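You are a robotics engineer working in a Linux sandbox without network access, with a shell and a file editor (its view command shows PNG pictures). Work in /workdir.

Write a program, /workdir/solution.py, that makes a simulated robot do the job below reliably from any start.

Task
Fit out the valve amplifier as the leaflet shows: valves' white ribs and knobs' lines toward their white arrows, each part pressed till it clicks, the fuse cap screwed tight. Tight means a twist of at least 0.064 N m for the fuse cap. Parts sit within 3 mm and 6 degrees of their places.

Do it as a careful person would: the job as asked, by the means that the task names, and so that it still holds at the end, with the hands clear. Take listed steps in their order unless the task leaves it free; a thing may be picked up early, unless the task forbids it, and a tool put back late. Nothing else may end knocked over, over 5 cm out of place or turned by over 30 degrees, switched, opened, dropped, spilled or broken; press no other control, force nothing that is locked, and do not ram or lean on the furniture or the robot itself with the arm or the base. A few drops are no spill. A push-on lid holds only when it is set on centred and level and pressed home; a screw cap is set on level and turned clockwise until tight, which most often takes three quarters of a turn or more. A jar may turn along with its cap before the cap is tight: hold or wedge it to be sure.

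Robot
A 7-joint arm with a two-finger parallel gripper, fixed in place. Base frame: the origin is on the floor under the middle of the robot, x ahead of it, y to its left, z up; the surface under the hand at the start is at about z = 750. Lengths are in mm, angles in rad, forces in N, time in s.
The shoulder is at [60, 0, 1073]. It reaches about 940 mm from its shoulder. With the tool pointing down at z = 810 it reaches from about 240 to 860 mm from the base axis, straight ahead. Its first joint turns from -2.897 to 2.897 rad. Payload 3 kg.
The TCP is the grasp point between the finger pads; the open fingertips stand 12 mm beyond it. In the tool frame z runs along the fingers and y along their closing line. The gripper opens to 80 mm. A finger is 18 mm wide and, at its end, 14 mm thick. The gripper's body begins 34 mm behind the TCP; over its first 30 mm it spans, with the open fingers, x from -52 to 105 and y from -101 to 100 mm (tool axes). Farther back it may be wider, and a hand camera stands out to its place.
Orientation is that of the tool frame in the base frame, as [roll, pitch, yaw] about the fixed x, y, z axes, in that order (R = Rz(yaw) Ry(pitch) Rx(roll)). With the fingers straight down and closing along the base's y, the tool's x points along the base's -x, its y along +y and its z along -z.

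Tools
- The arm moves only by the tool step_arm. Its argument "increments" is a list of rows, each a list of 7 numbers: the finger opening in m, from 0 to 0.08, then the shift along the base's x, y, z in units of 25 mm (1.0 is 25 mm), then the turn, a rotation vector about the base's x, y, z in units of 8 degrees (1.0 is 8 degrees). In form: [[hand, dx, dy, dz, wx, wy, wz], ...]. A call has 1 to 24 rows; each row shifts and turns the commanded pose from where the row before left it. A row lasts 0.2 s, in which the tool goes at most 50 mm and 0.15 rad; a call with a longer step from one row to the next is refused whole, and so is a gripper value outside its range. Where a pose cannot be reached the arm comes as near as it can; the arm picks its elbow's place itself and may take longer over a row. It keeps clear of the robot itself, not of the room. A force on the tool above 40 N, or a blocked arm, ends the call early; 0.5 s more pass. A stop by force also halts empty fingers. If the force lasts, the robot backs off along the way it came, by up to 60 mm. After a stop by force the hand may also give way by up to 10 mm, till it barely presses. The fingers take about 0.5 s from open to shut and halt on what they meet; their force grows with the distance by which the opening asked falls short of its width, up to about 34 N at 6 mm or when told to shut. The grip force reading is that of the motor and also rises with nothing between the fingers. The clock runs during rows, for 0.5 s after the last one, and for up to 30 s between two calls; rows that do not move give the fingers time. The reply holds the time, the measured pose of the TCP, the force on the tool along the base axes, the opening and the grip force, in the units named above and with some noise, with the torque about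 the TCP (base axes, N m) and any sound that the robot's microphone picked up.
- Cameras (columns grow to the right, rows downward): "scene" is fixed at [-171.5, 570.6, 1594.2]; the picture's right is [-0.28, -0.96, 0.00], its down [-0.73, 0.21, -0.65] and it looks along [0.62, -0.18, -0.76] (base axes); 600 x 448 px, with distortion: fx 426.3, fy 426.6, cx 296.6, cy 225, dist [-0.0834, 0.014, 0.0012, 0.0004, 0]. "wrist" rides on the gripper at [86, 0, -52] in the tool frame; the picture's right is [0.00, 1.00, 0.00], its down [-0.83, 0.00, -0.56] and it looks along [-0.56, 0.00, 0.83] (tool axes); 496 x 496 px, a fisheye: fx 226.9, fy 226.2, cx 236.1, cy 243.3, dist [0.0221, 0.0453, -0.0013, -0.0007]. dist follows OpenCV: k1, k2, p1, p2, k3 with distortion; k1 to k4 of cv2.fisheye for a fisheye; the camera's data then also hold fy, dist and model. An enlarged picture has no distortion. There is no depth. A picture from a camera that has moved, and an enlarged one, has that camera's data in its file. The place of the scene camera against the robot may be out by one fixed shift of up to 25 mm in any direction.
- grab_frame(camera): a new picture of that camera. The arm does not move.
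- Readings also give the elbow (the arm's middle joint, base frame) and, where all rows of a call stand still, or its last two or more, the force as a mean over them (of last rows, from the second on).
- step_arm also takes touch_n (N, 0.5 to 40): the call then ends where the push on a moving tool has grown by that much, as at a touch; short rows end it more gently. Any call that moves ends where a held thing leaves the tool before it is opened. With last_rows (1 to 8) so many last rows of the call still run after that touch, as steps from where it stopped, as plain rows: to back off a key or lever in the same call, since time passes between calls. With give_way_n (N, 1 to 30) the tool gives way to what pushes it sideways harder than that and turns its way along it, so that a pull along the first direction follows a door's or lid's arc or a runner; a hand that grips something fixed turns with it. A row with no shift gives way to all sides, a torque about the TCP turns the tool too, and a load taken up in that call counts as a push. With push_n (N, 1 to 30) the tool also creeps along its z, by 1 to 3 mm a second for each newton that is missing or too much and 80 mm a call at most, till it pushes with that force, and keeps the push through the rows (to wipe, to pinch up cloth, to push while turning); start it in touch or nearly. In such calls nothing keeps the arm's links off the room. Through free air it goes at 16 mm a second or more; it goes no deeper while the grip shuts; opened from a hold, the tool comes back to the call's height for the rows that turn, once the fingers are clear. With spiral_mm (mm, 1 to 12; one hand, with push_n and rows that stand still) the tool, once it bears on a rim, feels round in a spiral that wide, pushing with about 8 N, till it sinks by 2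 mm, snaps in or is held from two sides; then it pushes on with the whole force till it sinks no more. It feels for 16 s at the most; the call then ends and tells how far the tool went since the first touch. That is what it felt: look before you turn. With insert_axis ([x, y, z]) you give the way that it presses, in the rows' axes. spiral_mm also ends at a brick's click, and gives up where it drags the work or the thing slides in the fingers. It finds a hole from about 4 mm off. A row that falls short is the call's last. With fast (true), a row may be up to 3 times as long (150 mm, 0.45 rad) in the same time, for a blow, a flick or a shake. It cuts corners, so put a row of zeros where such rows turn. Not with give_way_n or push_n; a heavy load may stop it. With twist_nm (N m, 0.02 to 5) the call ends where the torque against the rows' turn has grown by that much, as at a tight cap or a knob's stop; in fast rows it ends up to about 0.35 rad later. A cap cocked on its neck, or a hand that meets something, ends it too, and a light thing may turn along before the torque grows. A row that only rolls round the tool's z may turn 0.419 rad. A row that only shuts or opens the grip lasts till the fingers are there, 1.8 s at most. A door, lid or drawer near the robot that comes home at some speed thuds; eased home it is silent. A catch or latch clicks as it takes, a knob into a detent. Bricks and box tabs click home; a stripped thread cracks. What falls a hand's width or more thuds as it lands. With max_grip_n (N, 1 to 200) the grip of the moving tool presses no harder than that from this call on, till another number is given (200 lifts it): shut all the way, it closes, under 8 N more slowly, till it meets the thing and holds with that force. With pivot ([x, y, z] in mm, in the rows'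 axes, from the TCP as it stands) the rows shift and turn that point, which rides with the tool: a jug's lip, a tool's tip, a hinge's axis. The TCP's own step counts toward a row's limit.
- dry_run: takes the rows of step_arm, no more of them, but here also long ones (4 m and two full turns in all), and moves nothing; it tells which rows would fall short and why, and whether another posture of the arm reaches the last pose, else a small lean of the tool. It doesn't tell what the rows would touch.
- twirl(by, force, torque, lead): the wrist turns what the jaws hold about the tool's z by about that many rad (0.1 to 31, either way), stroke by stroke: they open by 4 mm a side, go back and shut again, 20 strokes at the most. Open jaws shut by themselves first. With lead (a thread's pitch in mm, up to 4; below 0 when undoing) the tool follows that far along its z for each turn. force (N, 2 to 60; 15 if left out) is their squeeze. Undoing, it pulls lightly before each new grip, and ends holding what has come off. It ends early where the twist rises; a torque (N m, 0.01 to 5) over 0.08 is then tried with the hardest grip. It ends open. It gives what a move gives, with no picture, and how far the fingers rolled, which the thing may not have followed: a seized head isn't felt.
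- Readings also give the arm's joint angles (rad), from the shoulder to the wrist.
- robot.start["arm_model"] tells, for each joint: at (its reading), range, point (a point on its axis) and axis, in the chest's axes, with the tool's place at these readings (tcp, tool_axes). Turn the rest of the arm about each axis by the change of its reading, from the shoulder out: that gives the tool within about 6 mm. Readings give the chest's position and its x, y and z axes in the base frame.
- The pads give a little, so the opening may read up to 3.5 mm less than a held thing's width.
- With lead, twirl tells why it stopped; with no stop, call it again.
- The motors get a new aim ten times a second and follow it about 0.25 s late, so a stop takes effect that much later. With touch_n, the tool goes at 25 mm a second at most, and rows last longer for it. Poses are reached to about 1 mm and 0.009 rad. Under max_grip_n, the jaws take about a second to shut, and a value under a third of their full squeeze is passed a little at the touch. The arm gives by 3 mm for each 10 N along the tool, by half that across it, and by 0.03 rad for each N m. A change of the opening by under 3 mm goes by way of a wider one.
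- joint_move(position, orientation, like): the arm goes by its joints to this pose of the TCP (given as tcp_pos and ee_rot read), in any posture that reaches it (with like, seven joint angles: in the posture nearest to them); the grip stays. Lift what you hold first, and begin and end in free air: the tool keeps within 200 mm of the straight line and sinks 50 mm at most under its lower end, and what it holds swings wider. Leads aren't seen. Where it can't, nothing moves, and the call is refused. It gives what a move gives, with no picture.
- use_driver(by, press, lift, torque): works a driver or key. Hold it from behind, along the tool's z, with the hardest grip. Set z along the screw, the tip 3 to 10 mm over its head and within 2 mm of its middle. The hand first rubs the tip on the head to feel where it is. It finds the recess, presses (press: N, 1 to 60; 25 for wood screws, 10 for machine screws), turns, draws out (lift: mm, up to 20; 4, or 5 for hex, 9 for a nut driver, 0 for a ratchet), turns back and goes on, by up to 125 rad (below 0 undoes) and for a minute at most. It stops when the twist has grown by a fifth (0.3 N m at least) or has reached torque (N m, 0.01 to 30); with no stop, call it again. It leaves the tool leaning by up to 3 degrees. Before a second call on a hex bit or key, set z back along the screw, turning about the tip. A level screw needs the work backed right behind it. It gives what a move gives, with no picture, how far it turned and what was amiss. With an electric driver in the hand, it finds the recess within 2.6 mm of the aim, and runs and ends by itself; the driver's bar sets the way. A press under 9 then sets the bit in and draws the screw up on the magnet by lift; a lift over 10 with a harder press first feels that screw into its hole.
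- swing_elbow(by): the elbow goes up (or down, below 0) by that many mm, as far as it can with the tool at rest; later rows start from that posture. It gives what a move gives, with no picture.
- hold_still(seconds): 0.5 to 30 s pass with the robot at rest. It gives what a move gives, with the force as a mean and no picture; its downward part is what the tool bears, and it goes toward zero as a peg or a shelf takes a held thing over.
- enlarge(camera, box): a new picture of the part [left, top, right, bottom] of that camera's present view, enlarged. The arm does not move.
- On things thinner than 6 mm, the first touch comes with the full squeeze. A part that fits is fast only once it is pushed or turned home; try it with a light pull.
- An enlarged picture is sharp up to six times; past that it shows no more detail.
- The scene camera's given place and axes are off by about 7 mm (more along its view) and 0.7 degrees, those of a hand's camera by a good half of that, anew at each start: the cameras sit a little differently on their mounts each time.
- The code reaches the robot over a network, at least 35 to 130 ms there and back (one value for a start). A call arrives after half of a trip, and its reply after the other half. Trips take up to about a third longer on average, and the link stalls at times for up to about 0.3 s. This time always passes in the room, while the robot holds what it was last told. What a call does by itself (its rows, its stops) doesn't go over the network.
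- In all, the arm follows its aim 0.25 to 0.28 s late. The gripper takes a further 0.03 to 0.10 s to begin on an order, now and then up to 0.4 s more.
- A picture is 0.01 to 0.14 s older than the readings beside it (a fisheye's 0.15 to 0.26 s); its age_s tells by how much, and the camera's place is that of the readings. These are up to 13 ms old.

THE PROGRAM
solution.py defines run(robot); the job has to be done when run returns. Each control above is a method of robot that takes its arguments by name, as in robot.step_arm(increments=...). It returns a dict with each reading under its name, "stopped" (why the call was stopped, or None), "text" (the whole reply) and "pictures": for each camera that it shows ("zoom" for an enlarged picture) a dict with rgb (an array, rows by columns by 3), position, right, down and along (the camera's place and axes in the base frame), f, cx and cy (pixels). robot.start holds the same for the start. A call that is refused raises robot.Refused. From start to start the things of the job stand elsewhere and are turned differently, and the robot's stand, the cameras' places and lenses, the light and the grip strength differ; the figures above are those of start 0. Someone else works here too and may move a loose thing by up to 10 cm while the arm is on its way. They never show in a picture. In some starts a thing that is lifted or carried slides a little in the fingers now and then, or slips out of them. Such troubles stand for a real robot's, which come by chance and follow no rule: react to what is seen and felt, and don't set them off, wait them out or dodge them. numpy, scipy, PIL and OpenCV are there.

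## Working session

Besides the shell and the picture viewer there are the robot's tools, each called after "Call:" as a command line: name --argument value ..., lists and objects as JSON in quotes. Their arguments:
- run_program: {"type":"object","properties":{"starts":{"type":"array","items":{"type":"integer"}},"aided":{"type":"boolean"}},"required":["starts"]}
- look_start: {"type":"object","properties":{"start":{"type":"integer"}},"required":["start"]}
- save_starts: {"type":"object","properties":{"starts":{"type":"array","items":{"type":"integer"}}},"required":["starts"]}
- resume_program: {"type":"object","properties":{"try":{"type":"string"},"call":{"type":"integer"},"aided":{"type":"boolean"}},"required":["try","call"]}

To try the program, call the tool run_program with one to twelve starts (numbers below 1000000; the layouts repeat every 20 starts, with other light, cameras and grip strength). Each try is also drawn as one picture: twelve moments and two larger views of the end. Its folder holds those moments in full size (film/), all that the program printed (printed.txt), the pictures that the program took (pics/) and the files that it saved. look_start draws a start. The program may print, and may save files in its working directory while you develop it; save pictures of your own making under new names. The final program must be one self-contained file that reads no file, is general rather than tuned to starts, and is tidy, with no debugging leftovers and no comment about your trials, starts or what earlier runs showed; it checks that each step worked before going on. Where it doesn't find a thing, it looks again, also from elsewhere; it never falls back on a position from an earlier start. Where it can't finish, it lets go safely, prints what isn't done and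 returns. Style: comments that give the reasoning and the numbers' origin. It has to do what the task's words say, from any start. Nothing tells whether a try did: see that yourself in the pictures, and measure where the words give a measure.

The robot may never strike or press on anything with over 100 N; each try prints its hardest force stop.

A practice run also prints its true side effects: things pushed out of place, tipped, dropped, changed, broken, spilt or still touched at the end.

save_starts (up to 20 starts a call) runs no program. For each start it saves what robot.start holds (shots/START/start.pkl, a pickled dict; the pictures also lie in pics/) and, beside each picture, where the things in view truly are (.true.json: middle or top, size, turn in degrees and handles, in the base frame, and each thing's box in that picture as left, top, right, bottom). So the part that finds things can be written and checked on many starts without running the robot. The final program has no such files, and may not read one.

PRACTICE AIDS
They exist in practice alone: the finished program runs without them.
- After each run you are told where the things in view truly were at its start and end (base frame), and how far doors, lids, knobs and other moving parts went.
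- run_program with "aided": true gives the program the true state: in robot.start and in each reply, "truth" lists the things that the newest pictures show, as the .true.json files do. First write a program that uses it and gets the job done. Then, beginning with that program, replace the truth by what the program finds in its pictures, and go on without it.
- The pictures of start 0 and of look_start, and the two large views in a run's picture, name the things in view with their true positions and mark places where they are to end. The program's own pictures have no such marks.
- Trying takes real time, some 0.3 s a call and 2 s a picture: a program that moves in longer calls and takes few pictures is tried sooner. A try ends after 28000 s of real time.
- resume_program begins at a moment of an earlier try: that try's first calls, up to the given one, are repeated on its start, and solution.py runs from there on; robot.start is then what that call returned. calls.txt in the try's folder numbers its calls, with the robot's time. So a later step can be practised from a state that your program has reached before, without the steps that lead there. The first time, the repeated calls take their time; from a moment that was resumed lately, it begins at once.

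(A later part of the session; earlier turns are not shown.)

Call:
run_program --starts '[432,433,434,435,436,437,438,439,440,449,450,451]' --aided true

```text
start 432: the program ran to its end; ended at 559 s after 366 calls; force stops 0; side effects: none; picture: runs/040_start432/film.png
truly, at the start (base frame, mm): amplifier chassis middle [551.0, 363.0, 805.0], turned -40.0 degrees; fuse middle [334.0, 440.0, 772.0], turned -45.0 degrees; rectifier valve middle [780.0, 178.0, 807.0], turned -15.0 degrees; output valve middle [730.0, 219.0, 801.0], turned -60.0 degrees; output valve middle [829.0, 136.0, 801.0], turned -5.0 degrees; preamp valve middle [738.0, 128.0, 790.0], turned -70.0 degrees; preamp valve middle [698.0, 79.0, 790.0], turned -25.0 degrees; valve shield middle [690.0, 170.0, 809.0], turned -40.0 degrees; capacitor middle [649.0, 120.0, 798.0], turned -40.0 degrees; valve shield middle [788.0, 88.0, 809.0], turned -40.0 degrees; capacitor middle [747.0, 39.0, 798.0], turned -40.0 degrees; pointer knob middle [280.0, 564.0, 766.0], turned -15.0 degrees; pointer knob middle [311.0, 533.0, 766.0], turned -70.0 degrees; pointer knob middle [342.0, 502.0, 766.0], turned -35.0 degrees; pointer knob middle [374.0, 471.0, 766.0], turned -90.0 degrees; lamp jewel middle [252.0, 521.0, 766.0], turned -45.0 degrees
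truly, at the end (base frame, mm): amplifier chassis middle [551.0, 363.0, 805.0], turned -40.0 degrees; fuse middle [334.0, 440.0, 772.0], turned -45.0 degrees; rectifier valve middle [780.0, 178.0, 807.0], turned -15.0 degrees; output valve middle [730.0, 221.0, 802.0], turned -60.0 degrees; output valve middle [829.0, 136.0, 801.0], turned -5.0 degrees; preamp valve middle [729.0, 181.0, 801.0], turned -54.0 degrees; preamp valve middle [597.0, 318.0, 841.0], turned -40.0 degrees; valve shield middle [688.0, 170.0, 809.0], turned -37.0 degrees; capacitor middle [560.0, 426.0, 833.0], turned -80.0 degrees; valve shield middle [788.0, 88.0, 809.0], turned -40.0 degrees; capacitor middle [612.0, 383.0, 833.0], turned -40.0 degrees; pointer knob middle [280.0, 564.0, 766.0], turned -15.0 degrees; pointer knob middle [311.0, 533.0, 766.0], turned -70.0 degrees; pointer knob middle [342.0, 502.0, 766.0], turned -35.0 degrees; pointer knob middle [374.0, 471.0, 766.0], turned -90.0 degrees; lamp jewel middle [252.0, 521.0, 766.0], turned -45.0 degrees
DROP preamp valve
preamp valve, attempt 1: the preamp valve has left the fingers
preamp valve, attempt 2: the preamp valve is no longer where it was
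preamp valve, attempt 3: the preamp valve is no longer where it was
preamp valve, attempt 4: no preamp valve is to be seen
gave up

start 433: the program ran to its end; ended at 1201 s after 788 calls; force stops 0; side effects: none; picture: runs/040_start433/film.png
truly, at the start (base frame, mm): amplifier chassis middle [560.0, 379.0, 805.0], turned -46.0 degrees; fuse middle [305.0, 428.0, 772.0], turned -49.0 degrees; rectifier valve middle [802.0, 210.0, 807.0], turned -10.0 degrees; output valve middle [749.0, 246.0, 801.0], turned -55.0 degrees; output valve middle [854.0, 173.0, 801.0], turned 0.0 degrees; preamp valve middle [765.0, 157.0, 790.0], turned -65.0 degrees; preamp valve middle [729.0, 104.0, 790.0], turned -20.0 degrees; valve shield middle [713.0, 194.0, 809.0], turned -35.0 degrees; capacitor middle [676.0, 141.0, 798.0], turned -35.0 degrees; valve shield middle [818.0, 121.0, 809.0], turned -35.0 degrees; capacitor middle [781.0, 68.0, 798.0], turned -35.0 degrees; pointer knob middle [261.0, 556.0, 766.0], turned -19.0 degrees; pointer knob middle [290.0, 523.0, 766.0], turned -74.0 degrees; pointer knob middle [319.0, 490.0, 766.0], turned -39.0 degrees; pointer knob middle [347.0, 456.0, 766.0], turned -94.0 degrees; lamp jewel middle [231.0, 516.0, 766.0], turned -49.0 degrees
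truly, at the end (base frame, mm): amplifier chassis middle [560.0, 379.0, 805.0], turned -46.0 degrees; fuse middle [305.0, 428.0, 772.0], turned -49.0 degrees; rectifier valve middle [802.0, 210.0, 807.0], turned -10.0 degrees; output valve middle [749.0, 246.0, 801.0], turned -55.0 degrees; output valve middle [854.0, 173.0, 801.0], turned 0.0 degrees; preamp valve middle [601.0, 330.0, 841.0], turned -47.0 degrees; preamp valve middle [707.0, 69.0, 780.0], turned 130.0 degrees; valve shield middle [731.0, 180.0, 809.0], turned -14.0 degrees; capacitor middle [575.0, 441.0, 833.0], turned -75.0 degrees; valve shield middle [818.0, 121.0, 809.0], turned -35.0 degrees; capacitor middle [622.0, 393.0, 833.0], turned -34.0 degrees; pointer knob middle [261.0, 556.0, 766.0], turned -19.0 degrees; pointer knob middle [290.0, 523.0, 766.0], turned -74.0 degrees; pointer knob middle [319.0, 490.0, 766.0], turned -39.0 degrees; pointer knob middle [347.0, 456.0, 766.0], turned -94.0 degrees; lamp jewel middle [231.0, 516.0, 766.0], turned -49.0 degrees
DROP preamp valve
preamp valve, attempt 1: the preamp valve has left the fingers
preamp valve, attempt 1: no preamp valve is to be seen
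preamp valve, attempt 2: the mark of the preamp valve does not show
preamp valve, attempt 3: no preamp valve is to be seen
preamp valve, attempt 4: no preamp valve is to be seen
gave up

start 434: the program ran to its end; ended at 663 s after 440 calls; force stops 0; side effects: none; picture: runs/040_start434/film.png
truly, at the start (base frame, mm): amplifier chassis middle [569.0, 353.0, 805.0], turned -46.0 degrees; fuse middle [315.0, 438.0, 772.0], turned -39.0 degrees; rectifier valve middle [813.0, 196.0, 807.0], turned -14.0 degrees; output valve middle [762.0, 235.0, 801.0], turned -59.0 degrees; output valve middle [863.0, 155.0, 801.0], turned -4.0 degrees; preamp valve middle [772.0, 145.0, 790.0], turned -69.0 degrees; preamp valve middle [732.0, 95.0, 790.0], turned -24.0 degrees; valve shield middle [723.0, 185.0, 809.0], turned -39.0 degrees; capacitor middle [683.0, 135.0, 798.0], turned -39.0 degrees; valve shield middle [823.0, 106.0, 809.0], turned -39.0 degrees; capacitor middle [783.0, 56.0, 798.0], turned -39.0 degrees; pointer knob middle [248.0, 556.0, 766.0], turned -9.0 degrees; pointer knob middle [282.0, 529.0, 766.0], turned -64.0 degrees; pointer knob middle [317.0, 501.0, 766.0], turned -29.0 degrees; pointer knob middle [351.0, 474.0, 766.0], turned -84.0 degrees; lamp jewel middle [225.0, 510.0, 766.0], turned -39.0 degrees
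truly, at the end (base frame, mm): amplifier chassis middle [569.0, 353.0, 805.0], turned -46.0 degrees; fuse middle [315.0, 438.0, 772.0], turned -39.0 degrees; output valve middle [762.0, 235.0, 801.0], turned -59.0 degrees; output valve middle [863.0, 155.0, 801.0], turned -4.0 degrees; valve shield middle [656.0, 259.0, 843.0], turned -92.0 degrees; capacitor middle [584.0, 415.0, 832.0], turned -78.0 degrees; valve shield middle [611.0, 304.0, 843.0], turned -39.0 degrees; capacitor middle [632.0, 366.0, 833.0], turned -39.0 degrees; pointer knob middle [248.0, 556.0, 766.0], turned -9.0 degrees; pointer knob middle [282.0, 529.0, 766.0], turned -64.0 degrees; pointer knob middle [317.0, 501.0, 766.0], turned -29.0 degrees; pointer knob middle [351.0, 474.0, 766.0], turned -84.0 degrees; lamp jewel middle [225.0, 510.0, 766.0], turned -39.0 degrees; fuse cap middle [270.0, 475.0, 767.0], turned -39.0 degrees; leaflet middle [337.0, 705.0, 883.0], turned -45.0 degrees; knob board middle [283.0, 495.0, 759.0], turned -39.0 degrees
DROP rectifier valve
rectifier valve, attempt 1: the rectifier valve has left the fingers
rectifier valve, attempt 2: no rectifier valve is to be seen
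rectifier valve, attempt 3: no rectifier valve is to be seen
rectifier valve, attempt 4: no rectifier valve is to be seen
gave up

start 435: the program ran to its end; ended at 590 s after 383 calls; force stops 0; side effects: none; picture: runs/040_start435/film.png
truly, at the start (base frame, mm): amplifier chassis middle [567.0, 359.0, 805.0], turned -39.0 degrees; fuse middle [324.0, 422.0, 772.0], turned -48.0 degrees; rectifier valve middle [844.0, 154.0, 807.0], turned -34.0 degrees; output valve middle [811.0, 208.0, 801.0], turned -79.0 degrees; output valve middle [877.0, 98.0, 801.0], turned -24.0 degrees; preamp valve middle [789.0, 121.0, 790.0], turned -89.0 degrees; preamp valve middle [734.0, 87.0, 790.0], turned -44.0 degrees; valve shield middle [756.0, 175.0, 809.0], turned -59.0 degrees; capacitor middle [702.0, 142.0, 798.0], turned -59.0 degrees; valve shield middle [822.0, 66.0, 809.0], turned -59.0 degrees; capacitor middle [768.0, 33.0, 798.0], turned -59.0 degrees; pointer knob middle [278.0, 549.0, 766.0], turned -18.0 degrees; pointer knob middle [307.0, 516.0, 766.0], turned -73.0 degrees; pointer knob middle [336.0, 483.0, 766.0], turned -38.0 degrees; pointer knob middle [365.0, 450.0, 766.0], turned -93.0 degrees; lamp jewel middle [248.0, 508.0, 766.0], turned -48.0 degrees
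truly, at the end (base frame, mm): amplifier chassis middle [567.0, 359.0, 805.0], turned -39.0 degrees; fuse middle [324.0, 422.0, 772.0], turned -48.0 degrees; rectifier valve middle [793.0, 262.0, 768.0], turned 140.0 degrees; output valve middle [811.0, 208.0, 801.0], turned -79.0 degrees; output valve middle [877.0, 98.0, 801.0], turned -24.0 degrees; preamp valve middle [663.0, 275.0, 841.0], turned -38.0 degrees; valve shield middle [664.0, 275.0, 843.0], turned -99.0 degrees; capacitor middle [627.0, 379.0, 833.0], turned -59.0 degrees; valve shield middle [614.0, 315.0, 843.0], turned -59.0 degrees; capacitor middle [575.0, 422.0, 833.0], turned -99.0 degrees; pointer knob middle [278.0, 549.0, 766.0], turned -18.0 degrees; pointer knob middle [307.0, 516.0, 766.0], turned -73.0 degrees; pointer knob middle [336.0, 483.0, 766.0], turned -38.0 degrees; pointer knob middle [365.0, 450.0, 766.0], turned -93.0 degrees; lamp jewel middle [248.0, 508.0, 766.0], turned -48.0 degrees; fuse cap middle [285.0, 465.0, 767.0], turned -48.0 degrees
DROP rectifier valve
rectifier valve, attempt 1: the rectifier valve has left the fingers
rectifier valve, attempt 2: the rectifier valve lies where the hand has no room to take it
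rectifier valve, attempt 3: the rectifier valve lies where the hand has no room to take it
rectifier valve, attempt 4: the rectifier valve lies where the hand has no room to take it
gave up

start 436: the program ran to its end; ended at 1036 s after 670 calls; force stops 0; side effects: none; picture: runs/040_start436/film.png
truly, at the start (base frame, mm): amplifier chassis middle [568.0, 382.0, 805.0], turned -41.0 degrees; fuse middle [335.0, 446.0, 772.0], turned -40.0 degrees; rectifier valve middle [777.0, 183.0, 807.0], turned -12.0 degrees; output valve middle [725.0, 221.0, 801.0], turned -57.0 degrees; output valve middle [828.0, 144.0, 801.0], turned -2.0 degrees; preamp valve middle [738.0, 131.0, 790.0], turned -67.0 degrees; preamp valve middle [700.0, 80.0, 790.0], turned -22.0 degrees; valve shield middle [687.0, 170.0, 809.0], turned -37.0 degrees; capacitor middle [649.0, 118.0, 798.0], turned -37.0 degrees; valve shield middle [790.0, 94.0, 809.0], turned -37.0 degrees; capacitor middle [752.0, 42.0, 798.0], turned -37.0 degrees; pointer knob middle [270.0, 565.0, 766.0], turned -10.0 degrees; pointer knob middle [304.0, 537.0, 766.0], turned -65.0 degrees; pointer knob middle [338.0, 509.0, 766.0], turned -30.0 degrees; pointer knob middle [371.0, 480.0, 766.0], turned -85.0 degrees; lamp jewel middle [247.0, 520.0, 766.0], turned -40.0 degrees
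truly, at the end (base frame, mm): amplifier chassis middle [568.0, 382.0, 805.0], turned -41.0 degrees; fuse middle [335.0, 446.0, 772.0], turned -40.0 degrees; rectifier valve middle [911.0, 303.0, 773.0], turned 165.0 degrees; output valve middle [724.0, 221.0, 801.0], turned -57.0 degrees; output valve middle [827.0, 144.0, 801.0], turned -2.0 degrees; valve shield middle [662.0, 295.0, 843.0], turned 3.0 degrees; capacitor middle [578.0, 445.0, 832.0], turned -76.0 degrees; valve shield middle [614.0, 337.0, 843.0], turned -37.0 degrees; capacitor middle [629.0, 400.0, 833.0], turned -36.0 degrees; pointer knob middle [270.0, 565.0, 766.0], turned -10.0 degrees; pointer knob middle [304.0, 537.0, 766.0], turned -65.0 degrees; pointer knob middle [338.0, 509.0, 766.0], turned -30.0 degrees; pointer knob middle [371.0, 480.0, 766.0], turned -85.0 degrees; lamp jewel middle [247.0, 520.0, 766.0], turned -40.0 degrees; fuse cap middle [290.0, 483.0, 767.0], turned -40.0 degrees; leaflet middle [337.0, 705.0, 883.0], turned -45.0 degrees
DROP preamp valve
preamp valve, attempt 1: the preamp valve has left the fingers
preamp valve, attempt 1: a move was stopped in row 4: the held thing left the tool; the commanded pose is now the measured one
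preamp valve, attempt 2: the preamp valve has left the fingers
DROP rectifier valve
rectifier valve, attempt 1: the rectifier valve has left the fingers
rectifier valve, attempt 2: no rectifier valve is to be seen
rectifier valve, attempt 3: no rectifier valve is to be seen
rectifier valve, attempt 4: no rectifier valve is to be seen
gave up

start 437: the program ran to its end; ended at 731 s after 469 calls; force stops 0; side effects: amp small0 broken; picture: runs/040_start437/film.png
truly, at the start (base frame, mm): amplifier chassis middle [606.0, 395.0, 805.0], turned -48.0 degrees; fuse middle [312.0, 433.0, 772.0], turned -49.0 degrees; rectifier valve middle [817.0, 172.0, 807.0], turned -17.0 degrees; output valve middle [769.0, 214.0, 801.0], turned -62.0 degrees; output valve middle [865.0, 129.0, 801.0], turned -7.0 degrees; preamp valve middle [774.0, 124.0, 790.0], turned -72.0 degrees; preamp valve middle [732.0, 76.0, 790.0], turned -27.0 degrees; valve shield middle [727.0, 167.0, 809.0], turned -42.0 degrees; capacitor middle [684.0, 119.0, 798.0], turned -42.0 degrees; valve shield middle [822.0, 82.0, 809.0], turned -42.0 degrees; capacitor middle [780.0, 34.0, 798.0], turned -42.0 degrees; pointer knob middle [266.0, 560.0, 766.0], turned -19.0 degrees; pointer knob middle [295.0, 527.0, 766.0], turned -74.0 degrees; pointer knob middle [324.0, 494.0, 766.0], turned -39.0 degrees; pointer knob middle [353.0, 461.0, 766.0], turned -94.0 degrees; lamp jewel middle [235.0, 519.0, 766.0], turned -49.0 degrees
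truly, at the end (base frame, mm): amplifier chassis middle [606.0, 395.0, 805.0], turned -48.0 degrees; fuse middle [312.0, 433.0, 772.0], turned -49.0 degrees; rectifier valve middle [817.0, 172.0, 807.0], turned -17.0 degrees; output valve middle [769.0, 214.0, 801.0], turned -62.0 degrees; output valve middle [865.0, 129.0, 801.0], turned -7.0 degrees; preamp valve middle [8780.0, 2207.0, -59994.0], turned -178.0 degrees; preamp valve middle [645.0, 345.0, 841.0], turned -48.0 degrees; valve shield middle [727.0, 167.0, 809.0], turned -42.0 degrees; capacitor middle [669.0, 406.0, 833.0], turned -63.0 degrees; valve shield middle [822.0, 82.0, 809.0], turned -42.0 degrees; capacitor middle [624.0, 457.0, 833.0], turned -80.0 degrees; pointer knob middle [266.0, 560.0, 766.0], turned -19.0 degrees; pointer knob middle [295.0, 527.0, 766.0], turned -74.0 degrees; pointer knob middle [324.0, 494.0, 766.0], turned -39.0 degrees; pointer knob middle [353.0, 461.0, 766.0], turned -94.0 degrees; lamp jewel middle [235.0, 519.0, 766.0], turned -49.0 degrees
capacitor, attempt 1: the capacitor has left the fingers
DROP preamp valve
preamp valve, attempt 1: the preamp valve has left the fingers
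preamp valve, attempt 2: the mark of the preamp valve does not show
preamp valve, attempt 3: a move was out of reach
preamp valve, attempt 4: no preamp valve is to be seen
gave up

start 438: the program ran to its end; ended at 963 s after 631 calls; force stops 0; side effects: none; picture: runs/040_start438/film.png
truly, at the start (base frame, mm): amplifier chassis middle [598.0, 396.0, 805.0], turned -49.0 degrees; rectifier valve middle [795.0, 145.0, 807.0], turned -31.0 degrees; output valve middle [758.0, 198.0, 801.0], turned -76.0 degrees; output valve middle [830.0, 91.0, 801.0], turned -21.0 degrees; preamp valve middle [741.0, 109.0, 790.0], turned -86.0 degrees; preamp valve middle [688.0, 73.0, 790.0], turned -41.0 degrees; valve shield middle [706.0, 162.0, 809.0], turned -56.0 degrees; capacitor middle [653.0, 127.0, 798.0], turned -56.0 degrees; valve shield middle [777.0, 56.0, 809.0], turned -56.0 degrees; capacitor middle [724.0, 20.0, 798.0], turned -56.0 degrees; pointer knob middle [261.0, 558.0, 766.0], turned -16.0 degrees; pointer knob middle [292.0, 527.0, 766.0], turned -71.0 degrees; pointer knob middle [322.0, 495.0, 766.0], turned -36.0 degrees; pointer knob middle [353.0, 463.0, 766.0], turned -91.0 degrees; lamp jewel middle [233.0, 515.0, 766.0], turned -46.0 degrees; fuse cap middle [272.0, 475.0, 767.0], turned -46.0 degrees
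truly, at the end (base frame, mm): amplifier chassis middle [598.0, 396.0, 805.0], turned -49.0 degrees; fuse middle [313.0, 433.0, 772.0], turned -46.0 degrees; rectifier valve middle [511.0, 490.0, 857.0], turned -50.0 degrees; output valve middle [552.0, 441.0, 851.0], turned -48.0 degrees; output valve middle [594.0, 393.0, 851.0], turned -48.0 degrees; preamp valve middle [679.0, 297.0, 841.0], turned -47.0 degrees; preamp valve middle [636.0, 345.0, 841.0], turned -48.0 degrees; valve shield middle [679.0, 297.0, 843.0], turned -15.0 degrees; capacitor middle [661.0, 406.0, 833.0], turned -85.0 degrees; valve shield middle [637.0, 345.0, 843.0], turned -55.0 degrees; capacitor middle [616.0, 457.0, 833.0], turned -125.0 degrees; pointer knob middle [261.0, 558.0, 766.0], turned -16.0 degrees; pointer knob middle [292.0, 527.0, 766.0], turned -71.0 degrees; pointer knob middle [322.0, 495.0, 766.0], turned -36.0 degrees; pointer knob middle [353.0, 463.0, 766.0], turned -91.0 degrees; lamp jewel middle [233.0, 515.0, 766.0], turned -46.0 degrees
truly, parts that move: tape stop key slides from 0 (shut) to 4 (open) mm: -0 at the start, -0 to -0 on the way, -0 at the end
DROP rectifier valve
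rectifier valve, attempt 1: the rectifier valve has left the fingers
DROP output valve
output valve, attempt 1: the output valve has left the fingers
output valve, attempt 1: no output valve is to be seen
output valve, attempt 2: no output valve is to be seen
output valve, attempt 3: no output valve is to be seen
All parts are fitted, and the fuse cap is tight.

start 439: the program ran to its end; ended at 1096 s after 699 calls; force stops 0; side effects: none; picture: runs/040_start439/film.png
truly, at the start (base frame, mm): amplifier chassis middle [558.0, 365.0, 805.0], turned -46.0 degrees; fuse middle [313.0, 461.0, 772.0], turned -39.0 degrees; rectifier valve middle [813.0, 197.0, 807.0], turned -11.0 degrees; output valve middle [760.0, 234.0, 801.0], turned -56.0 degrees; output valve middle [865.0, 159.0, 801.0], turned -1.0 degrees; preamp valve middle [775.0, 145.0, 790.0], turned -66.0 degrees; preamp valve middle [737.0, 93.0, 790.0], turned -21.0 degrees; valve shield middle [723.0, 183.0, 809.0], turned -36.0 degrees; capacitor middle [686.0, 131.0, 798.0], turned -36.0 degrees; valve shield middle [827.0, 108.0, 809.0], turned -36.0 degrees; capacitor middle [790.0, 56.0, 798.0], turned -36.0 degrees; pointer knob middle [247.0, 579.0, 766.0], turned -9.0 degrees; pointer knob middle [281.0, 551.0, 766.0], turned -64.0 degrees; pointer knob middle [315.0, 523.0, 766.0], turned -29.0 degrees; pointer knob middle [349.0, 496.0, 766.0], turned -84.0 degrees; lamp jewel middle [224.0, 533.0, 766.0], turned -39.0 degrees
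truly, at the end (base frame, mm): amplifier chassis middle [558.0, 365.0, 805.0], turned -46.0 degrees; fuse middle [313.0, 461.0, 772.0], turned -39.0 degrees; output valve middle [802.0, 208.0, 785.0], turned 68.0 degrees; output valve middle [864.0, 159.0, 801.0], turned -1.0 degrees; valve shield middle [600.0, 316.0, 843.0], turned -14.0 degrees; capacitor middle [574.0, 427.0, 833.0], turned -76.0 degrees; valve shield middle [644.0, 270.0, 843.0], turned -89.0 degrees; capacitor middle [621.0, 378.0, 833.0], turned -36.0 degrees; pointer knob middle [247.0, 579.0, 766.0], turned -9.0 degrees; pointer knob middle [281.0, 551.0, 766.0], turned -64.0 degrees; pointer knob middle [315.0, 523.0, 766.0], turned -29.0 degrees; pointer knob middle [349.0, 496.0, 766.0], turned -84.0 degrees; lamp jewel middle [224.0, 533.0, 766.0], turned -39.0 degrees; fuse cap middle [268.0, 497.0, 767.0], turned -39.0 degrees; leaflet middle [337.0, 705.0, 883.0], turned -45.0 degrees; knob board middle [281.0, 517.0, 759.0], turned -39.0 degrees
DROP preamp valve
preamp valve, attempt 1: the preamp valve has left the fingers
valve shield, attempt 1: the valve shield has left the fingers
DROP rectifier valve
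rectifier valve, attempt 1: the rectifier valve has left the fingers
rectifier valve, attempt 2: no rectifier valve is to be seen
rectifier valve, attempt 3: no rectifier valve is to be seen
rectifier valve, attempt 4: no rectifier valve is to be seen
gave up

start 440: the program ran to its end; ended at 518 s after 316 calls; force stops 0; side effects: none; picture: runs/040_start440/film.png
truly, at the start (base frame, mm): amplifier chassis middle [601.0, 415.0, 805.0], turned -45.0 degrees; fuse middle [313.0, 465.0, 772.0], turned -44.0 degrees; rectifier valve middle [793.0, 176.0, 807.0], turned -6.0 degrees; output valve middle [738.0, 209.0, 801.0], turned -51.0 degrees; output valve middle [847.0, 142.0, 801.0], turned 4.0 degrees; preamp valve middle [759.0, 121.0, 790.0], turned -61.0 degrees; preamp valve middle [726.0, 66.0, 790.0], turned -16.0 degrees; valve shield middle [705.0, 155.0, 809.0], turned -31.0 degrees; capacitor middle [671.0, 100.0, 798.0], turned -31.0 degrees; valve shield middle [814.0, 88.0, 809.0], turned -31.0 degrees; capacitor middle [781.0, 33.0, 798.0], turned -31.0 degrees; pointer knob middle [256.0, 588.0, 766.0], turned -14.0 degrees; pointer knob middle [288.0, 558.0, 766.0], turned -69.0 degrees; pointer knob middle [320.0, 527.0, 766.0], turned -34.0 degrees; pointer knob middle [352.0, 497.0, 766.0], turned -89.0 degrees; lamp jewel middle [230.0, 544.0, 766.0], turned -44.0 degrees
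truly, at the end (base frame, mm): amplifier chassis middle [601.0, 415.0, 805.0], turned -45.0 degrees; fuse middle [313.0, 465.0, 772.0], turned -44.0 degrees; rectifier valve middle [793.0, 176.0, 807.0], turned -6.0 degrees; output valve middle [738.0, 209.0, 801.0], turned -51.0 degrees; output valve middle [847.0, 142.0, 801.0], turned 4.0 degrees; preamp valve middle [722.0, 278.0, 765.0], turned -53.0 degrees; preamp valve middle [643.0, 367.0, 841.0], turned -44.0 degrees; valve shield middle [495.0, 338.0, 789.0], turned -32.0 degrees; capacitor middle [615.0, 477.0, 832.0], turned -72.0 degrees; valve shield middle [814.0, 88.0, 809.0], turned -31.0 degrees; capacitor middle [663.0, 429.0, 832.0], turned -32.0 degrees; pointer knob middle [256.0, 588.0, 766.0], turned -14.0 degrees; pointer knob middle [288.0, 558.0, 766.0], turned -69.0 degrees; pointer knob middle [320.0, 527.0, 766.0], turned -34.0 degrees; pointer knob middle [352.0, 497.0, 766.0], turned -89.0 degrees; lamp jewel middle [230.0, 544.0, 766.0], turned -44.0 degrees
DROP preamp valve
preamp valve, attempt 1: the preamp valve has left the fingers
preamp valve, attempt 2: the preamp valve lies where the hand has no room to take it
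preamp valve, attempt 3: the preamp valve lies where the hand has no room to take it
preamp valve, attempt 4: the preamp valve lies where the hand has no room to take it
gave up

start 449: the program ran to its end; ended at 552 s after 368 calls; force stops 0; side effects: none; picture: runs/040_start449/film.png
truly, at the start (base frame, mm): amplifier chassis middle [554.0, 362.0, 805.0], turned -51.0 degrees; fuse middle [310.0, 456.0, 772.0], turned -40.0 degrees; rectifier valve middle [804.0, 158.0, 807.0], turned -20.0 degrees; output valve middle [758.0, 203.0, 801.0], turned -65.0 degrees; output valve middle [849.0, 113.0, 801.0], turned -10.0 degrees; preamp valve middle [758.0, 113.0, 790.0], turned -75.0 degrees; preamp valve middle [714.0, 67.0, 790.0], turned -30.0 degrees; valve shield middle [714.0, 158.0, 809.0], turned -45.0 degrees; capacitor middle [668.0, 113.0, 798.0], turned -45.0 degrees; valve shield middle [804.0, 68.0, 809.0], turned -45.0 degrees; capacitor middle [759.0, 23.0, 798.0], turned -45.0 degrees; pointer knob middle [246.0, 576.0, 766.0], turned -10.0 degrees; pointer knob middle [280.0, 547.0, 766.0], turned -65.0 degrees; pointer knob middle [313.0, 519.0, 766.0], turned -30.0 degrees; pointer knob middle [347.0, 490.0, 766.0], turned -85.0 degrees; lamp jewel middle [222.0, 531.0, 766.0], turned -40.0 degrees
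truly, at the end (base frame, mm): amplifier chassis middle [554.0, 362.0, 805.0], turned -51.0 degrees; fuse middle [310.0, 456.0, 772.0], turned -40.0 degrees; rectifier valve middle [471.0, 459.0, 857.0], turned -51.0 degrees; output valve middle [511.0, 409.0, 851.0], turned -51.0 degrees; output valve middle [551.0, 359.0, 851.0], turned -51.0 degrees; preamp valve middle [631.0, 259.0, 841.0], turned -50.0 degrees; preamp valve middle [591.0, 309.0, 841.0], turned -51.0 degrees; valve shield middle [592.0, 310.0, 843.0], turned -45.0 degrees; capacitor middle [575.0, 422.0, 832.0], turned -84.0 degrees; valve shield middle [632.0, 260.0, 843.0], turned -6.0 degrees; capacitor middle [618.0, 369.0, 833.0], turned -44.0 degrees; pointer knob middle [246.0, 576.0, 766.0], turned -10.0 degrees; pointer knob middle [280.0, 547.0, 766.0], turned -65.0 degrees; pointer knob middle [313.0, 519.0, 766.0], turned -30.0 degrees; pointer knob middle [347.0, 490.0, 766.0], turned -85.0 degrees; lamp jewel middle [222.0, 531.0, 766.0], turned -40.0 degrees
DROP output valve
output valve, attempt 1: the output valve has left the fingers
All parts are fitted, and the fuse cap is tight.

start 450: the program ran to its end; ended at 1099 s after 698 calls; force stops 0; side effects: none; picture: runs/040_start450/film.png
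truly, at the start (base frame, mm): amplifier chassis middle [592.0, 414.0, 805.0], turned -45.0 degrees; fuse middle [280.0, 448.0, 772.0], turned -49.0 degrees; rectifier valve middle [772.0, 176.0, 807.0], turned -2.0 degrees; output valve middle [715.0, 205.0, 801.0], turned -47.0 degrees; output valve middle [829.0, 146.0, 801.0], turned 8.0 degrees; preamp valve middle [742.0, 119.0, 790.0], turned -57.0 degrees; preamp valve middle [714.0, 62.0, 790.0], turned -12.0 degrees; valve shield middle [686.0, 148.0, 809.0], turned -27.0 degrees; capacitor middle [657.0, 91.0, 798.0], turned -27.0 degrees; valve shield middle [800.0, 90.0, 809.0], turned -27.0 degrees; capacitor middle [771.0, 33.0, 798.0], turned -27.0 degrees; pointer knob middle [235.0, 576.0, 766.0], turned -19.0 degrees; pointer knob middle [264.0, 543.0, 766.0], turned -74.0 degrees; pointer knob middle [293.0, 510.0, 766.0], turned -39.0 degrees; pointer knob middle [322.0, 476.0, 766.0], turned -94.0 degrees; lamp jewel middle [205.0, 535.0, 766.0], turned -49.0 degrees
truly, at the end (base frame, mm): amplifier chassis middle [592.0, 414.0, 805.0], turned -45.0 degrees; fuse middle [280.0, 448.0, 772.0], turned -49.0 degrees; rectifier valve middle [720.0, 154.0, 788.0], turned -59.0 degrees; output valve middle [714.0, 204.0, 801.0], turned -47.0 degrees; output valve middle [829.0, 145.0, 801.0], turned 8.0 degrees; valve shield middle [634.0, 366.0, 843.0], turned -27.0 degrees; capacitor middle [606.0, 477.0, 833.0], turned -67.0 degrees; valve shield middle [680.0, 321.0, 843.0], turned 13.0 degrees; capacitor middle [655.0, 429.0, 833.0], turned -27.0 degrees; pointer knob middle [235.0, 576.0, 766.0], turned -19.0 degrees; pointer knob middle [264.0, 543.0, 766.0], turned -74.0 degrees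; pointer knob middle [293.0, 510.0, 766.0], turned -39.0 degrees; pointer knob middle [322.0, 476.0, 766.0], turned -94.0 degrees; lamp jewel middle [205.0, 535.0, 766.0], turned -49.0 degrees; fuse cap middle [242.0, 492.0, 767.0], turned -49.0 degrees; leaflet middle [337.0, 705.0, 883.0], turned -45.0 degrees
DROP preamp valve
preamp valve, attempt 1: the preamp valve has left the fingers
preamp valve, attempt 2: the preamp valve does not click
DROP rectifier valve
rectifier valve, attempt 1: the rectifier valve has left the fingers
rectifier valve, attempt 2: no rectifier valve is to be seen
rectifier valve, attempt 3: no rectifier valve is to be seen
rectifier valve, attempt 4: no rectifier valve is to be seen
gave up

start 451: the program ran to its end; ended at 553 s after 364 calls; force stops 0; side effects: none; picture: runs/040_start451/film.png
truly, at the start (base frame, mm): amplifier chassis middle [575.0, 386.0, 805.0], turned -49.0 degrees; rectifier valve middle [787.0, 170.0, 807.0], turned -18.0 degrees; output valve middle [740.0, 213.0, 801.0], turned -63.0 degrees; output valve middle [834.0, 126.0, 801.0], turned -8.0 degrees; preamp valve middle [743.0, 123.0, 790.0], turned -73.0 degrees; preamp valve middle [700.0, 76.0, 790.0], turned -28.0 degrees; valve shield middle [697.0, 167.0, 809.0], turned -43.0 degrees; capacitor middle [654.0, 120.0, 798.0], turned -43.0 degrees; valve shield middle [791.0, 80.0, 809.0], turned -43.0 degrees; capacitor middle [748.0, 33.0, 798.0], turned -43.0 degrees; pointer knob middle [266.0, 554.0, 766.0], turned -16.0 degrees; pointer knob middle [297.0, 522.0, 766.0], turned -71.0 degrees; pointer knob middle [327.0, 491.0, 766.0], turned -36.0 degrees; pointer knob middle [358.0, 459.0, 766.0],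 turned -91.0 degrees; lamp jewel middle [238.0, 511.0, 766.0], turned -46.0 degrees; fuse cap middle [277.0, 470.0, 767.0], turned -46.0 degrees
truly, at the end (base frame, mm): amplifier chassis middle [575.0, 386.0, 805.0], turned -49.0 degrees; fuse middle [317.0, 429.0, 772.0], turned -46.0 degrees; rectifier valve middle [787.0, 170.0, 807.0], turned -18.0 degrees; output valve middle [740.0, 213.0, 801.0], turned -63.0 degrees; output valve middle [834.0, 126.0, 801.0], turned -8.0 degrees; preamp valve middle [762.0, 109.0, 785.0], turned -138.0 degrees; preamp valve middle [614.0, 335.0, 841.0], turned -49.0 degrees; valve shield middle [697.0, 167.0, 809.0], turned -43.0 degrees; capacitor middle [639.0, 396.0, 833.0], turned -42.0 degrees; valve shield middle [803.0, 70.0, 809.0], turned -46.0 degrees; capacitor middle [593.0, 447.0, 832.0], turned -82.0 degrees; pointer knob middle [266.0, 554.0, 766.0], turned -16.0 degrees; pointer knob middle [297.0, 522.0, 766.0], turned -71.0 degrees; pointer knob middle [327.0, 491.0, 766.0], turned -36.0 degrees; pointer knob middle [358.0, 459.0, 766.0], turned -91.0 degrees; lamp jewel middle [238.0, 511.0, 766.0], turned -46.0 degrees
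DROP preamp valve
preamp valve, attempt 1: the preamp valve has left the fingers
preamp valve, attempt 2: the valves' tray is not to be seen
preamp valve, attempt 3: the valves' tray is not to be seen
preamp valve, attempt 4: the valves' tray is not to be seen
gave up
```

```bash
cd /workdir; for r in 432 433 434 435 436 437 438 439 449 450; do echo == $r; grep -E "^(DROP|TRAY|LYING|ACROSS|SET|ROOM|!!|   held|   down)" runs/040_start$r/x.txt | grep -v "has left" | sed 's/array//g; s/  */ /g' | cut -c1-150 | awk '!s[$0]++' | head -17; done
```

```text
== 432
DROP preamp valve 3 7 [693.28 203.87 933.6 16.61 -0.06 0.1 ]
!!lying [('pre', [253.0, -24.0, 51.0], 34)]
!!TROUBLE the preamp valve is no longer where it was
!!lying [('pre', [254.0, -24.0, 51.0], 33)]
!!lying [('pre', [253.0, -25.0, 51.0], 33)]
TRAY [295.34 -57.92 0. ] 0.0
LYING [ 31.71 -262.52 18. ] None
LYING [ 63.72 -277.3 18. ] None
LYING [153.33 -0.27 72. ] None
LYING [154.55 -46.74 72. ] None
LYING [-137.72 -287.26 18. ] None
LYING [-137.65 -260.09 18. ] None
LYING [-123.91 -154.76 72. ] None
LYING [-168.41 23.79 72. ] None
LYING [-261.4 -233.11 20. ] None
LYING [-317.19 24.86 20. ] None
!!TROUBLE no preamp valve is to be seen
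== 433
DROP preamp valve 5 9 [644.24 255.5 926.6 46.79 -0.27 0.06]
!!lying [('pre', [196.0, -65.0, 22.0], 61)]
TRAY [303.29 -8.21 0. ] 10.5
LYING [ 37.63 -281.13 18. ] None
LYING [ 71.83 -289.82 18. ] None
LYING [152.91 19.27 72. ] None
LYING [157.94 -10.98 72. ] None
LYING [-119.68 -281.12 18. ] None
LYING [-76.53 -75.66 18. ] None
LYING [-172.27 42.91 72. ] None
LYING [-169.91 17. 72. ] None
LYING [-247.25 -249.77 20. ] None
LYING [-265.27 -18.21 20. ] None
!!TROUBLE no preamp valve is to be seen
LYING [ 50.75 -283.58 18. ] None
LYING [198.32 -63.74 18. ] (([195.61, -65.4 , 21.69]), ([ 0.42, -0.76, 0.49]), 'err [-0.44 -0.24 -0.31] tilt 61 yaw 56.0')
ACROSS [652.82 178.6 789.09 -39.91 -10.55 26.25] [33.23 -0. 45.96] 35
== 434
DROP rectifier valve 5 15 [711.54 268.93 995.7 66.83 -0.03 -0.06]
!!lying [('rec', [181.0, 104.0, 26.0], 108)]
TRAY [290.62 0.2 0. ] 7.5
!!TROUBLE no rectifier valve is to be seen
TRAY [290.64 -1.92 0. ] 6.0
== 435
DROP rectifier valve 6 16 [707.01 256.81 994.49 54.02 7.97 0.03]
!!lying [('rec', [236.0, 68.0, 18.0], 85)]
TRAY [322.91 -44.46 0. ] -19.5
LYING [241.28 64.49 28. ] (([236.11, 67.45, 16.53]), ([0.68, 0.72, 0.1 ]), 'err [-0.14 -0.34 -1.47] tilt 85 yaw 140.0')
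ROOM
!!TROUBLE the rectifier valve lies where the hand has no room to take it
LYING [241.56 63.33 28. ] (([236.5 , 67.5 , 16.07]), ([0.68, 0.73, 0.11]), 'err [ 0.2 -0.54 -1.93] tilt 85 yaw 140.0')
LYING [238.65 65.47 28. ] (([236.55, 67.53, 16.34]), ([0.68, 0.73, 0.11]), 'err [ 0.26 -0.55 -1.66] tilt 85 yaw 140.0')
== 436
DROP preamp valve 6 10 [638.12 262.96 926.19 48.41 0.29 0.15]
!!lying [('pre', [126.0, -37.0, 69.0], 93)]
TRAY [293.52 -76.09 0. ] 4.5
LYING [ 36.33 -278.66 18. ] None
LYING [ 77.76 -72.7 18. ] None
LYING [127.63 -36.17 72. ] (([125.76, -36.48, 66.91]), ([-0.27, 0.96, -0.01]), 'err [ 0.23 0.2 -2.09] tilt 93 yaw 20.0')
ACROSS [635.73 280.44 825.8 65.53 -0.64 0. ] [44. -0. 9.] 63
!!TROUBLE a move was stopped in row 4: the held thing left the tool; the commanded pose is now the measured one
!!lying [('pre', [123.0, -41.0, 69.0], 93)]
!!lying [('pre', [117.0, -35.0, 69.0], 93)]
LYING [122.07 -11.42 18. ] (([118.06, -35.61, 65.51]), ([-0.73, 0.67, 0.13]), 'err [ 0.02 -1.07 -3.49] tilt 93 yaw 50.0')
ACROSS [616.33 289.94 827.31 137.82 7.7 -10. ] [57. -0. 9.] 35
SET [ 723.38 40.99 791.9 -100.44 -0.04 0.34] [ 312.21 -103.91 34. ] False
 held err [-0.11 -0.22 -4.07] tilt 93 yaw 51.0
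 down err [ 5.85 -1.47 -2. ] tilt 93 yaw 174.0
LYING [ 330.12 -133.4 34. ] (([ 324.99, -136.75, 35.19]), ([-0.1 , -0.99, -0.07]), 'err [-0.22 -0.61 -0.81] tilt 93 yaw 174.0')
ACROSS [719.46 42.43 792.64 -96.03 -49.07 0. ] [33.23 0. 45.96] 35
== 437
!!lying []
DROP preamp valve 1 8 [773.52 124.56 934.59 -1.06 0. 0. ]
!!lying [('pre', [334.0, -87.0, 34.0], 93)]
TRAY [314.34 -53.51 0. ] 6.0
LYING [331.68 -80.62 28. ] (([333.98, -84.51, 36.47]), ([-0.37, -0.93, -0.09]), 'err [1.66 1.23 2.47] tilt 93 yaw -16.0')
ACROSS [751.8 63.63 792.89 -98.64 -53.88 17.06] [32.96 0. 53.28] 35
SET [724.13 71.68 817.05 41.9 40.09 -0.15] [ 321.03 -117.15 6. ] True
 held err [0.47 1.24 1.77] tilt 92 yaw -19.0
 down err [16.62 39.33 10.5 ] tilt 132 yaw -127.0
!!TROUBLE the mark of the preamp valve does not show
!!lying [('pre', [340.0, -156.0, 30.0], 132)]
LYING [ 336.39 -158.56 28. ] (([ 338.19, -156.47, 29.39]), ([-0.59, -0.55, -0.59]), 'err [-1.49 0.43 -0.61] tilt 132 yaw -127.0')
ACROSS [702.13 29.81 780.64 175.36 -49.9 -25.43] [40.17 0. 20.08] 63
SET [ 755.02 48.9 795.21 -100.27 -14.81 -0.11] [330.93 -82.85 34. ] False
 held err [-2.69 -0.32 1.27] tilt 129 yaw -115.0
!!TROUBLE a move was out of reach
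!!lying [('pre', [348.0, -176.0, 163.0], 127)]
== 438
DROP rectifier valve 2 15 [794.57 145.54 996.3 64.6 0. 0. ]
!!lying []
DROP output valve 1 15 [830.31 92.03 937.46 36.27 0. 0. ]
!!lying [('out', [388.0, 18.0, 30.0], 116)]
TRAY [309.92 -79.31 0. ] -7.5
LYING [388.02 23.66 28. ] None
LYING [-170.53 -35.96 72. ] None
!!TROUBLE no output valve is to be seen
TRAY [311.05 -80.29 0. ] -7.5
LYING [387.02 23.68 28. ] None
LYING [387.01 22.68 28. ] None
LYING [-170.61 -36.96 72. ] None
LYING [388.01 22.66 28. ] (([386.42, 18.31, 28.82]), ([ 0.73, 0.53, -0.43]), 'err [-0.95 1.06 -1.18] tilt 116 yaw -71.0')
ACROSS [852.12 107.78 796.47 35.66 4.28 -0. ] [24.42 -0. -3.71] 39
SET [757.68 95.37 792.46 140.15 29.84 -0.1 ] [355.49 -73.24 34. ] False
 held err [-1.05 0.15 -1.28] tilt 116 yaw -72.0
 down err [-0.81 -1.72 -1. ] tilt 91 yaw 49.0
== 439
DROP preamp valve 2 9 [714.14 130.35 926.7 58.89 -0. -0.02]
!!lying [('pre', [361.0, -62.0, 35.0], 93)]
TRAY [308.2 3.51 0. ] 10.5
LYING [363.61 -62.8 28. ] (([360.37, -61.46, 35.43]), ([ 0.66, -0.74, -0.1 ]), 'err [-0.27 1.05 0.43] tilt 93 yaw 47.0')
ACROSS [778.94 45.46 792.08 -68.38 -20.88 0. ] [52.73 0. 23.45] 43
SET [ 761.63 56.36 792.59 -100. -15.09 -0.09] [330.28 -21.78 34. ] False
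 held err [ 2.59 -6.52 0.81] tilt 93 yaw 30.0
 down err [-2.54 -5.72 0. ] tilt 93 yaw 3.0
LYING [350.6 -49.65 34. ] (([348.42, -43.83, 33.59]), ([-0.19, -0.98, -0.04]), 'err [ 0.14 -0.11 -0.41] tilt 93 yaw 3.0')
ACROSS [ 762.27 53.6 791.28 -100.98 -47.45 0. ] [39.6 0. 52.33] 35
SET [730.42 87.51 820.2 44.06 44.95 -0.26] [319.87 -59.42 6. ] True
 held err [-0.28 0.15 -1.51] tilt 92 yaw 1.0
 down err [0.11 0.65 0.5 ] tilt 0 yaw 55.0
!!lying []
DROP rectifier valve 6 15 [674.08 300.2 996.5 64.46 -0.23 -0.04]
!!lying [('rec', [179.0, 19.0, 18.0], 85), ('out', [282.0, 67.0, 35.0], 91)]
LYING [183.91 16.79 28. ] None
== 449
DROP output valve 3 14 [815.89 140.1 974.93 75.19 8. -0.04]
!!lying [('out', [369.0, 24.0, 35.0], 91)]
TRAY [322.34 0.74 0. ] 6.0
LYING [375.36 34.01 18. ] (([368.83, 23.91, 34.34]), ([-0.77, -0.64, -0.01]), 'err [-0.41 -0.11 -0.66] tilt 91 yaw -52.0')
ACROSS [822.51 104.88 789.52 39.58 0.47 0. ] [-23. -0. 5.] 39
SET [777.59 105.3 788.8 -20.07 -0.07 -0.03] [360.98 23.8 34. ] False
 held err [-0.2 -0. -0.06] tilt 91 yaw -52.0
 down err [-0.74 -0.7 -1. ] tilt 91 yaw -112.0
LYING [322.34 0.74 34. ] (([320.97, 2.1 , 36.04]), ([-0.94, 0.32, -0.07]), 'err [-0.54 1.22 1.04] tilt 91 yaw -112.0')
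ACROSS [728.61 124.39 792.94 161.18 -48.84 0. ] [47.38 0. 60.1 ] 36
SET [706.08 61.53 830.66 39.29 44.96 -0.29] [329.03 -62.91 6. ] True
 held err [-0.34 0.53 1.84] tilt 90 yaw -111.0
 down err [-0.87 -1.09 0. ] tilt 0 yaw -150.0
== 450
DROP preamp valve 4 8 [704.54 240.86 934.4 22.51 0.1 -0.12]
!!lying [('pre', [258.0, 11.0, 20.0], 107)]
TRAY [ 315.44 -102.52 0. ] 18.0
LYING [ 56.03 -75.03 18. ] None
LYING [ 18.2 -74.28 18. ] None
LYING [258.51 13.42 18. ] (([257.57, 10.92, 20.59]), ([ 0.26, 0.9 , -0.34]), 'err [-0.25 0.25 0.59] tilt 107 yaw 160.0')
ACROSS [786.4 263.37 771.35 113.82 -20.02 0. ] [57. -0. 9.] 58
SET [739.29 28.12 793.4 -99.94 0.19 0.3 ] [ 344.57 -121.47 34. ] False
 held err [-10.79 9.41 6.29] tilt 93 yaw -148.0
 down err [ -4.65 -11.79 0. ] tilt 93 yaw -5.0
LYING [ 364.41 -149.69 34. ] (([ 358.61, -138.11, 33.03]), ([-0.05, -1. , -0.04]), 'err [-0.53 0.49 -0.97] tilt 93 yaw -5.0')
ACROSS [746.49 41.68 791.2 -92.59 -47.21 0. ] [33.23 -0. 45.96] 35
SET [706.62 55.55 811.19 45.08 45.22 0.21] [ 335.21 -163.39 6. ] True
 held err [-0.35 -0.1 -0.37] tilt 93 yaw -5.0
 down err [1.05 1.23 0.5 ] tilt 0 yaw 169.0
!!TROUBLE the preamp valve does not click
!!lying []
```

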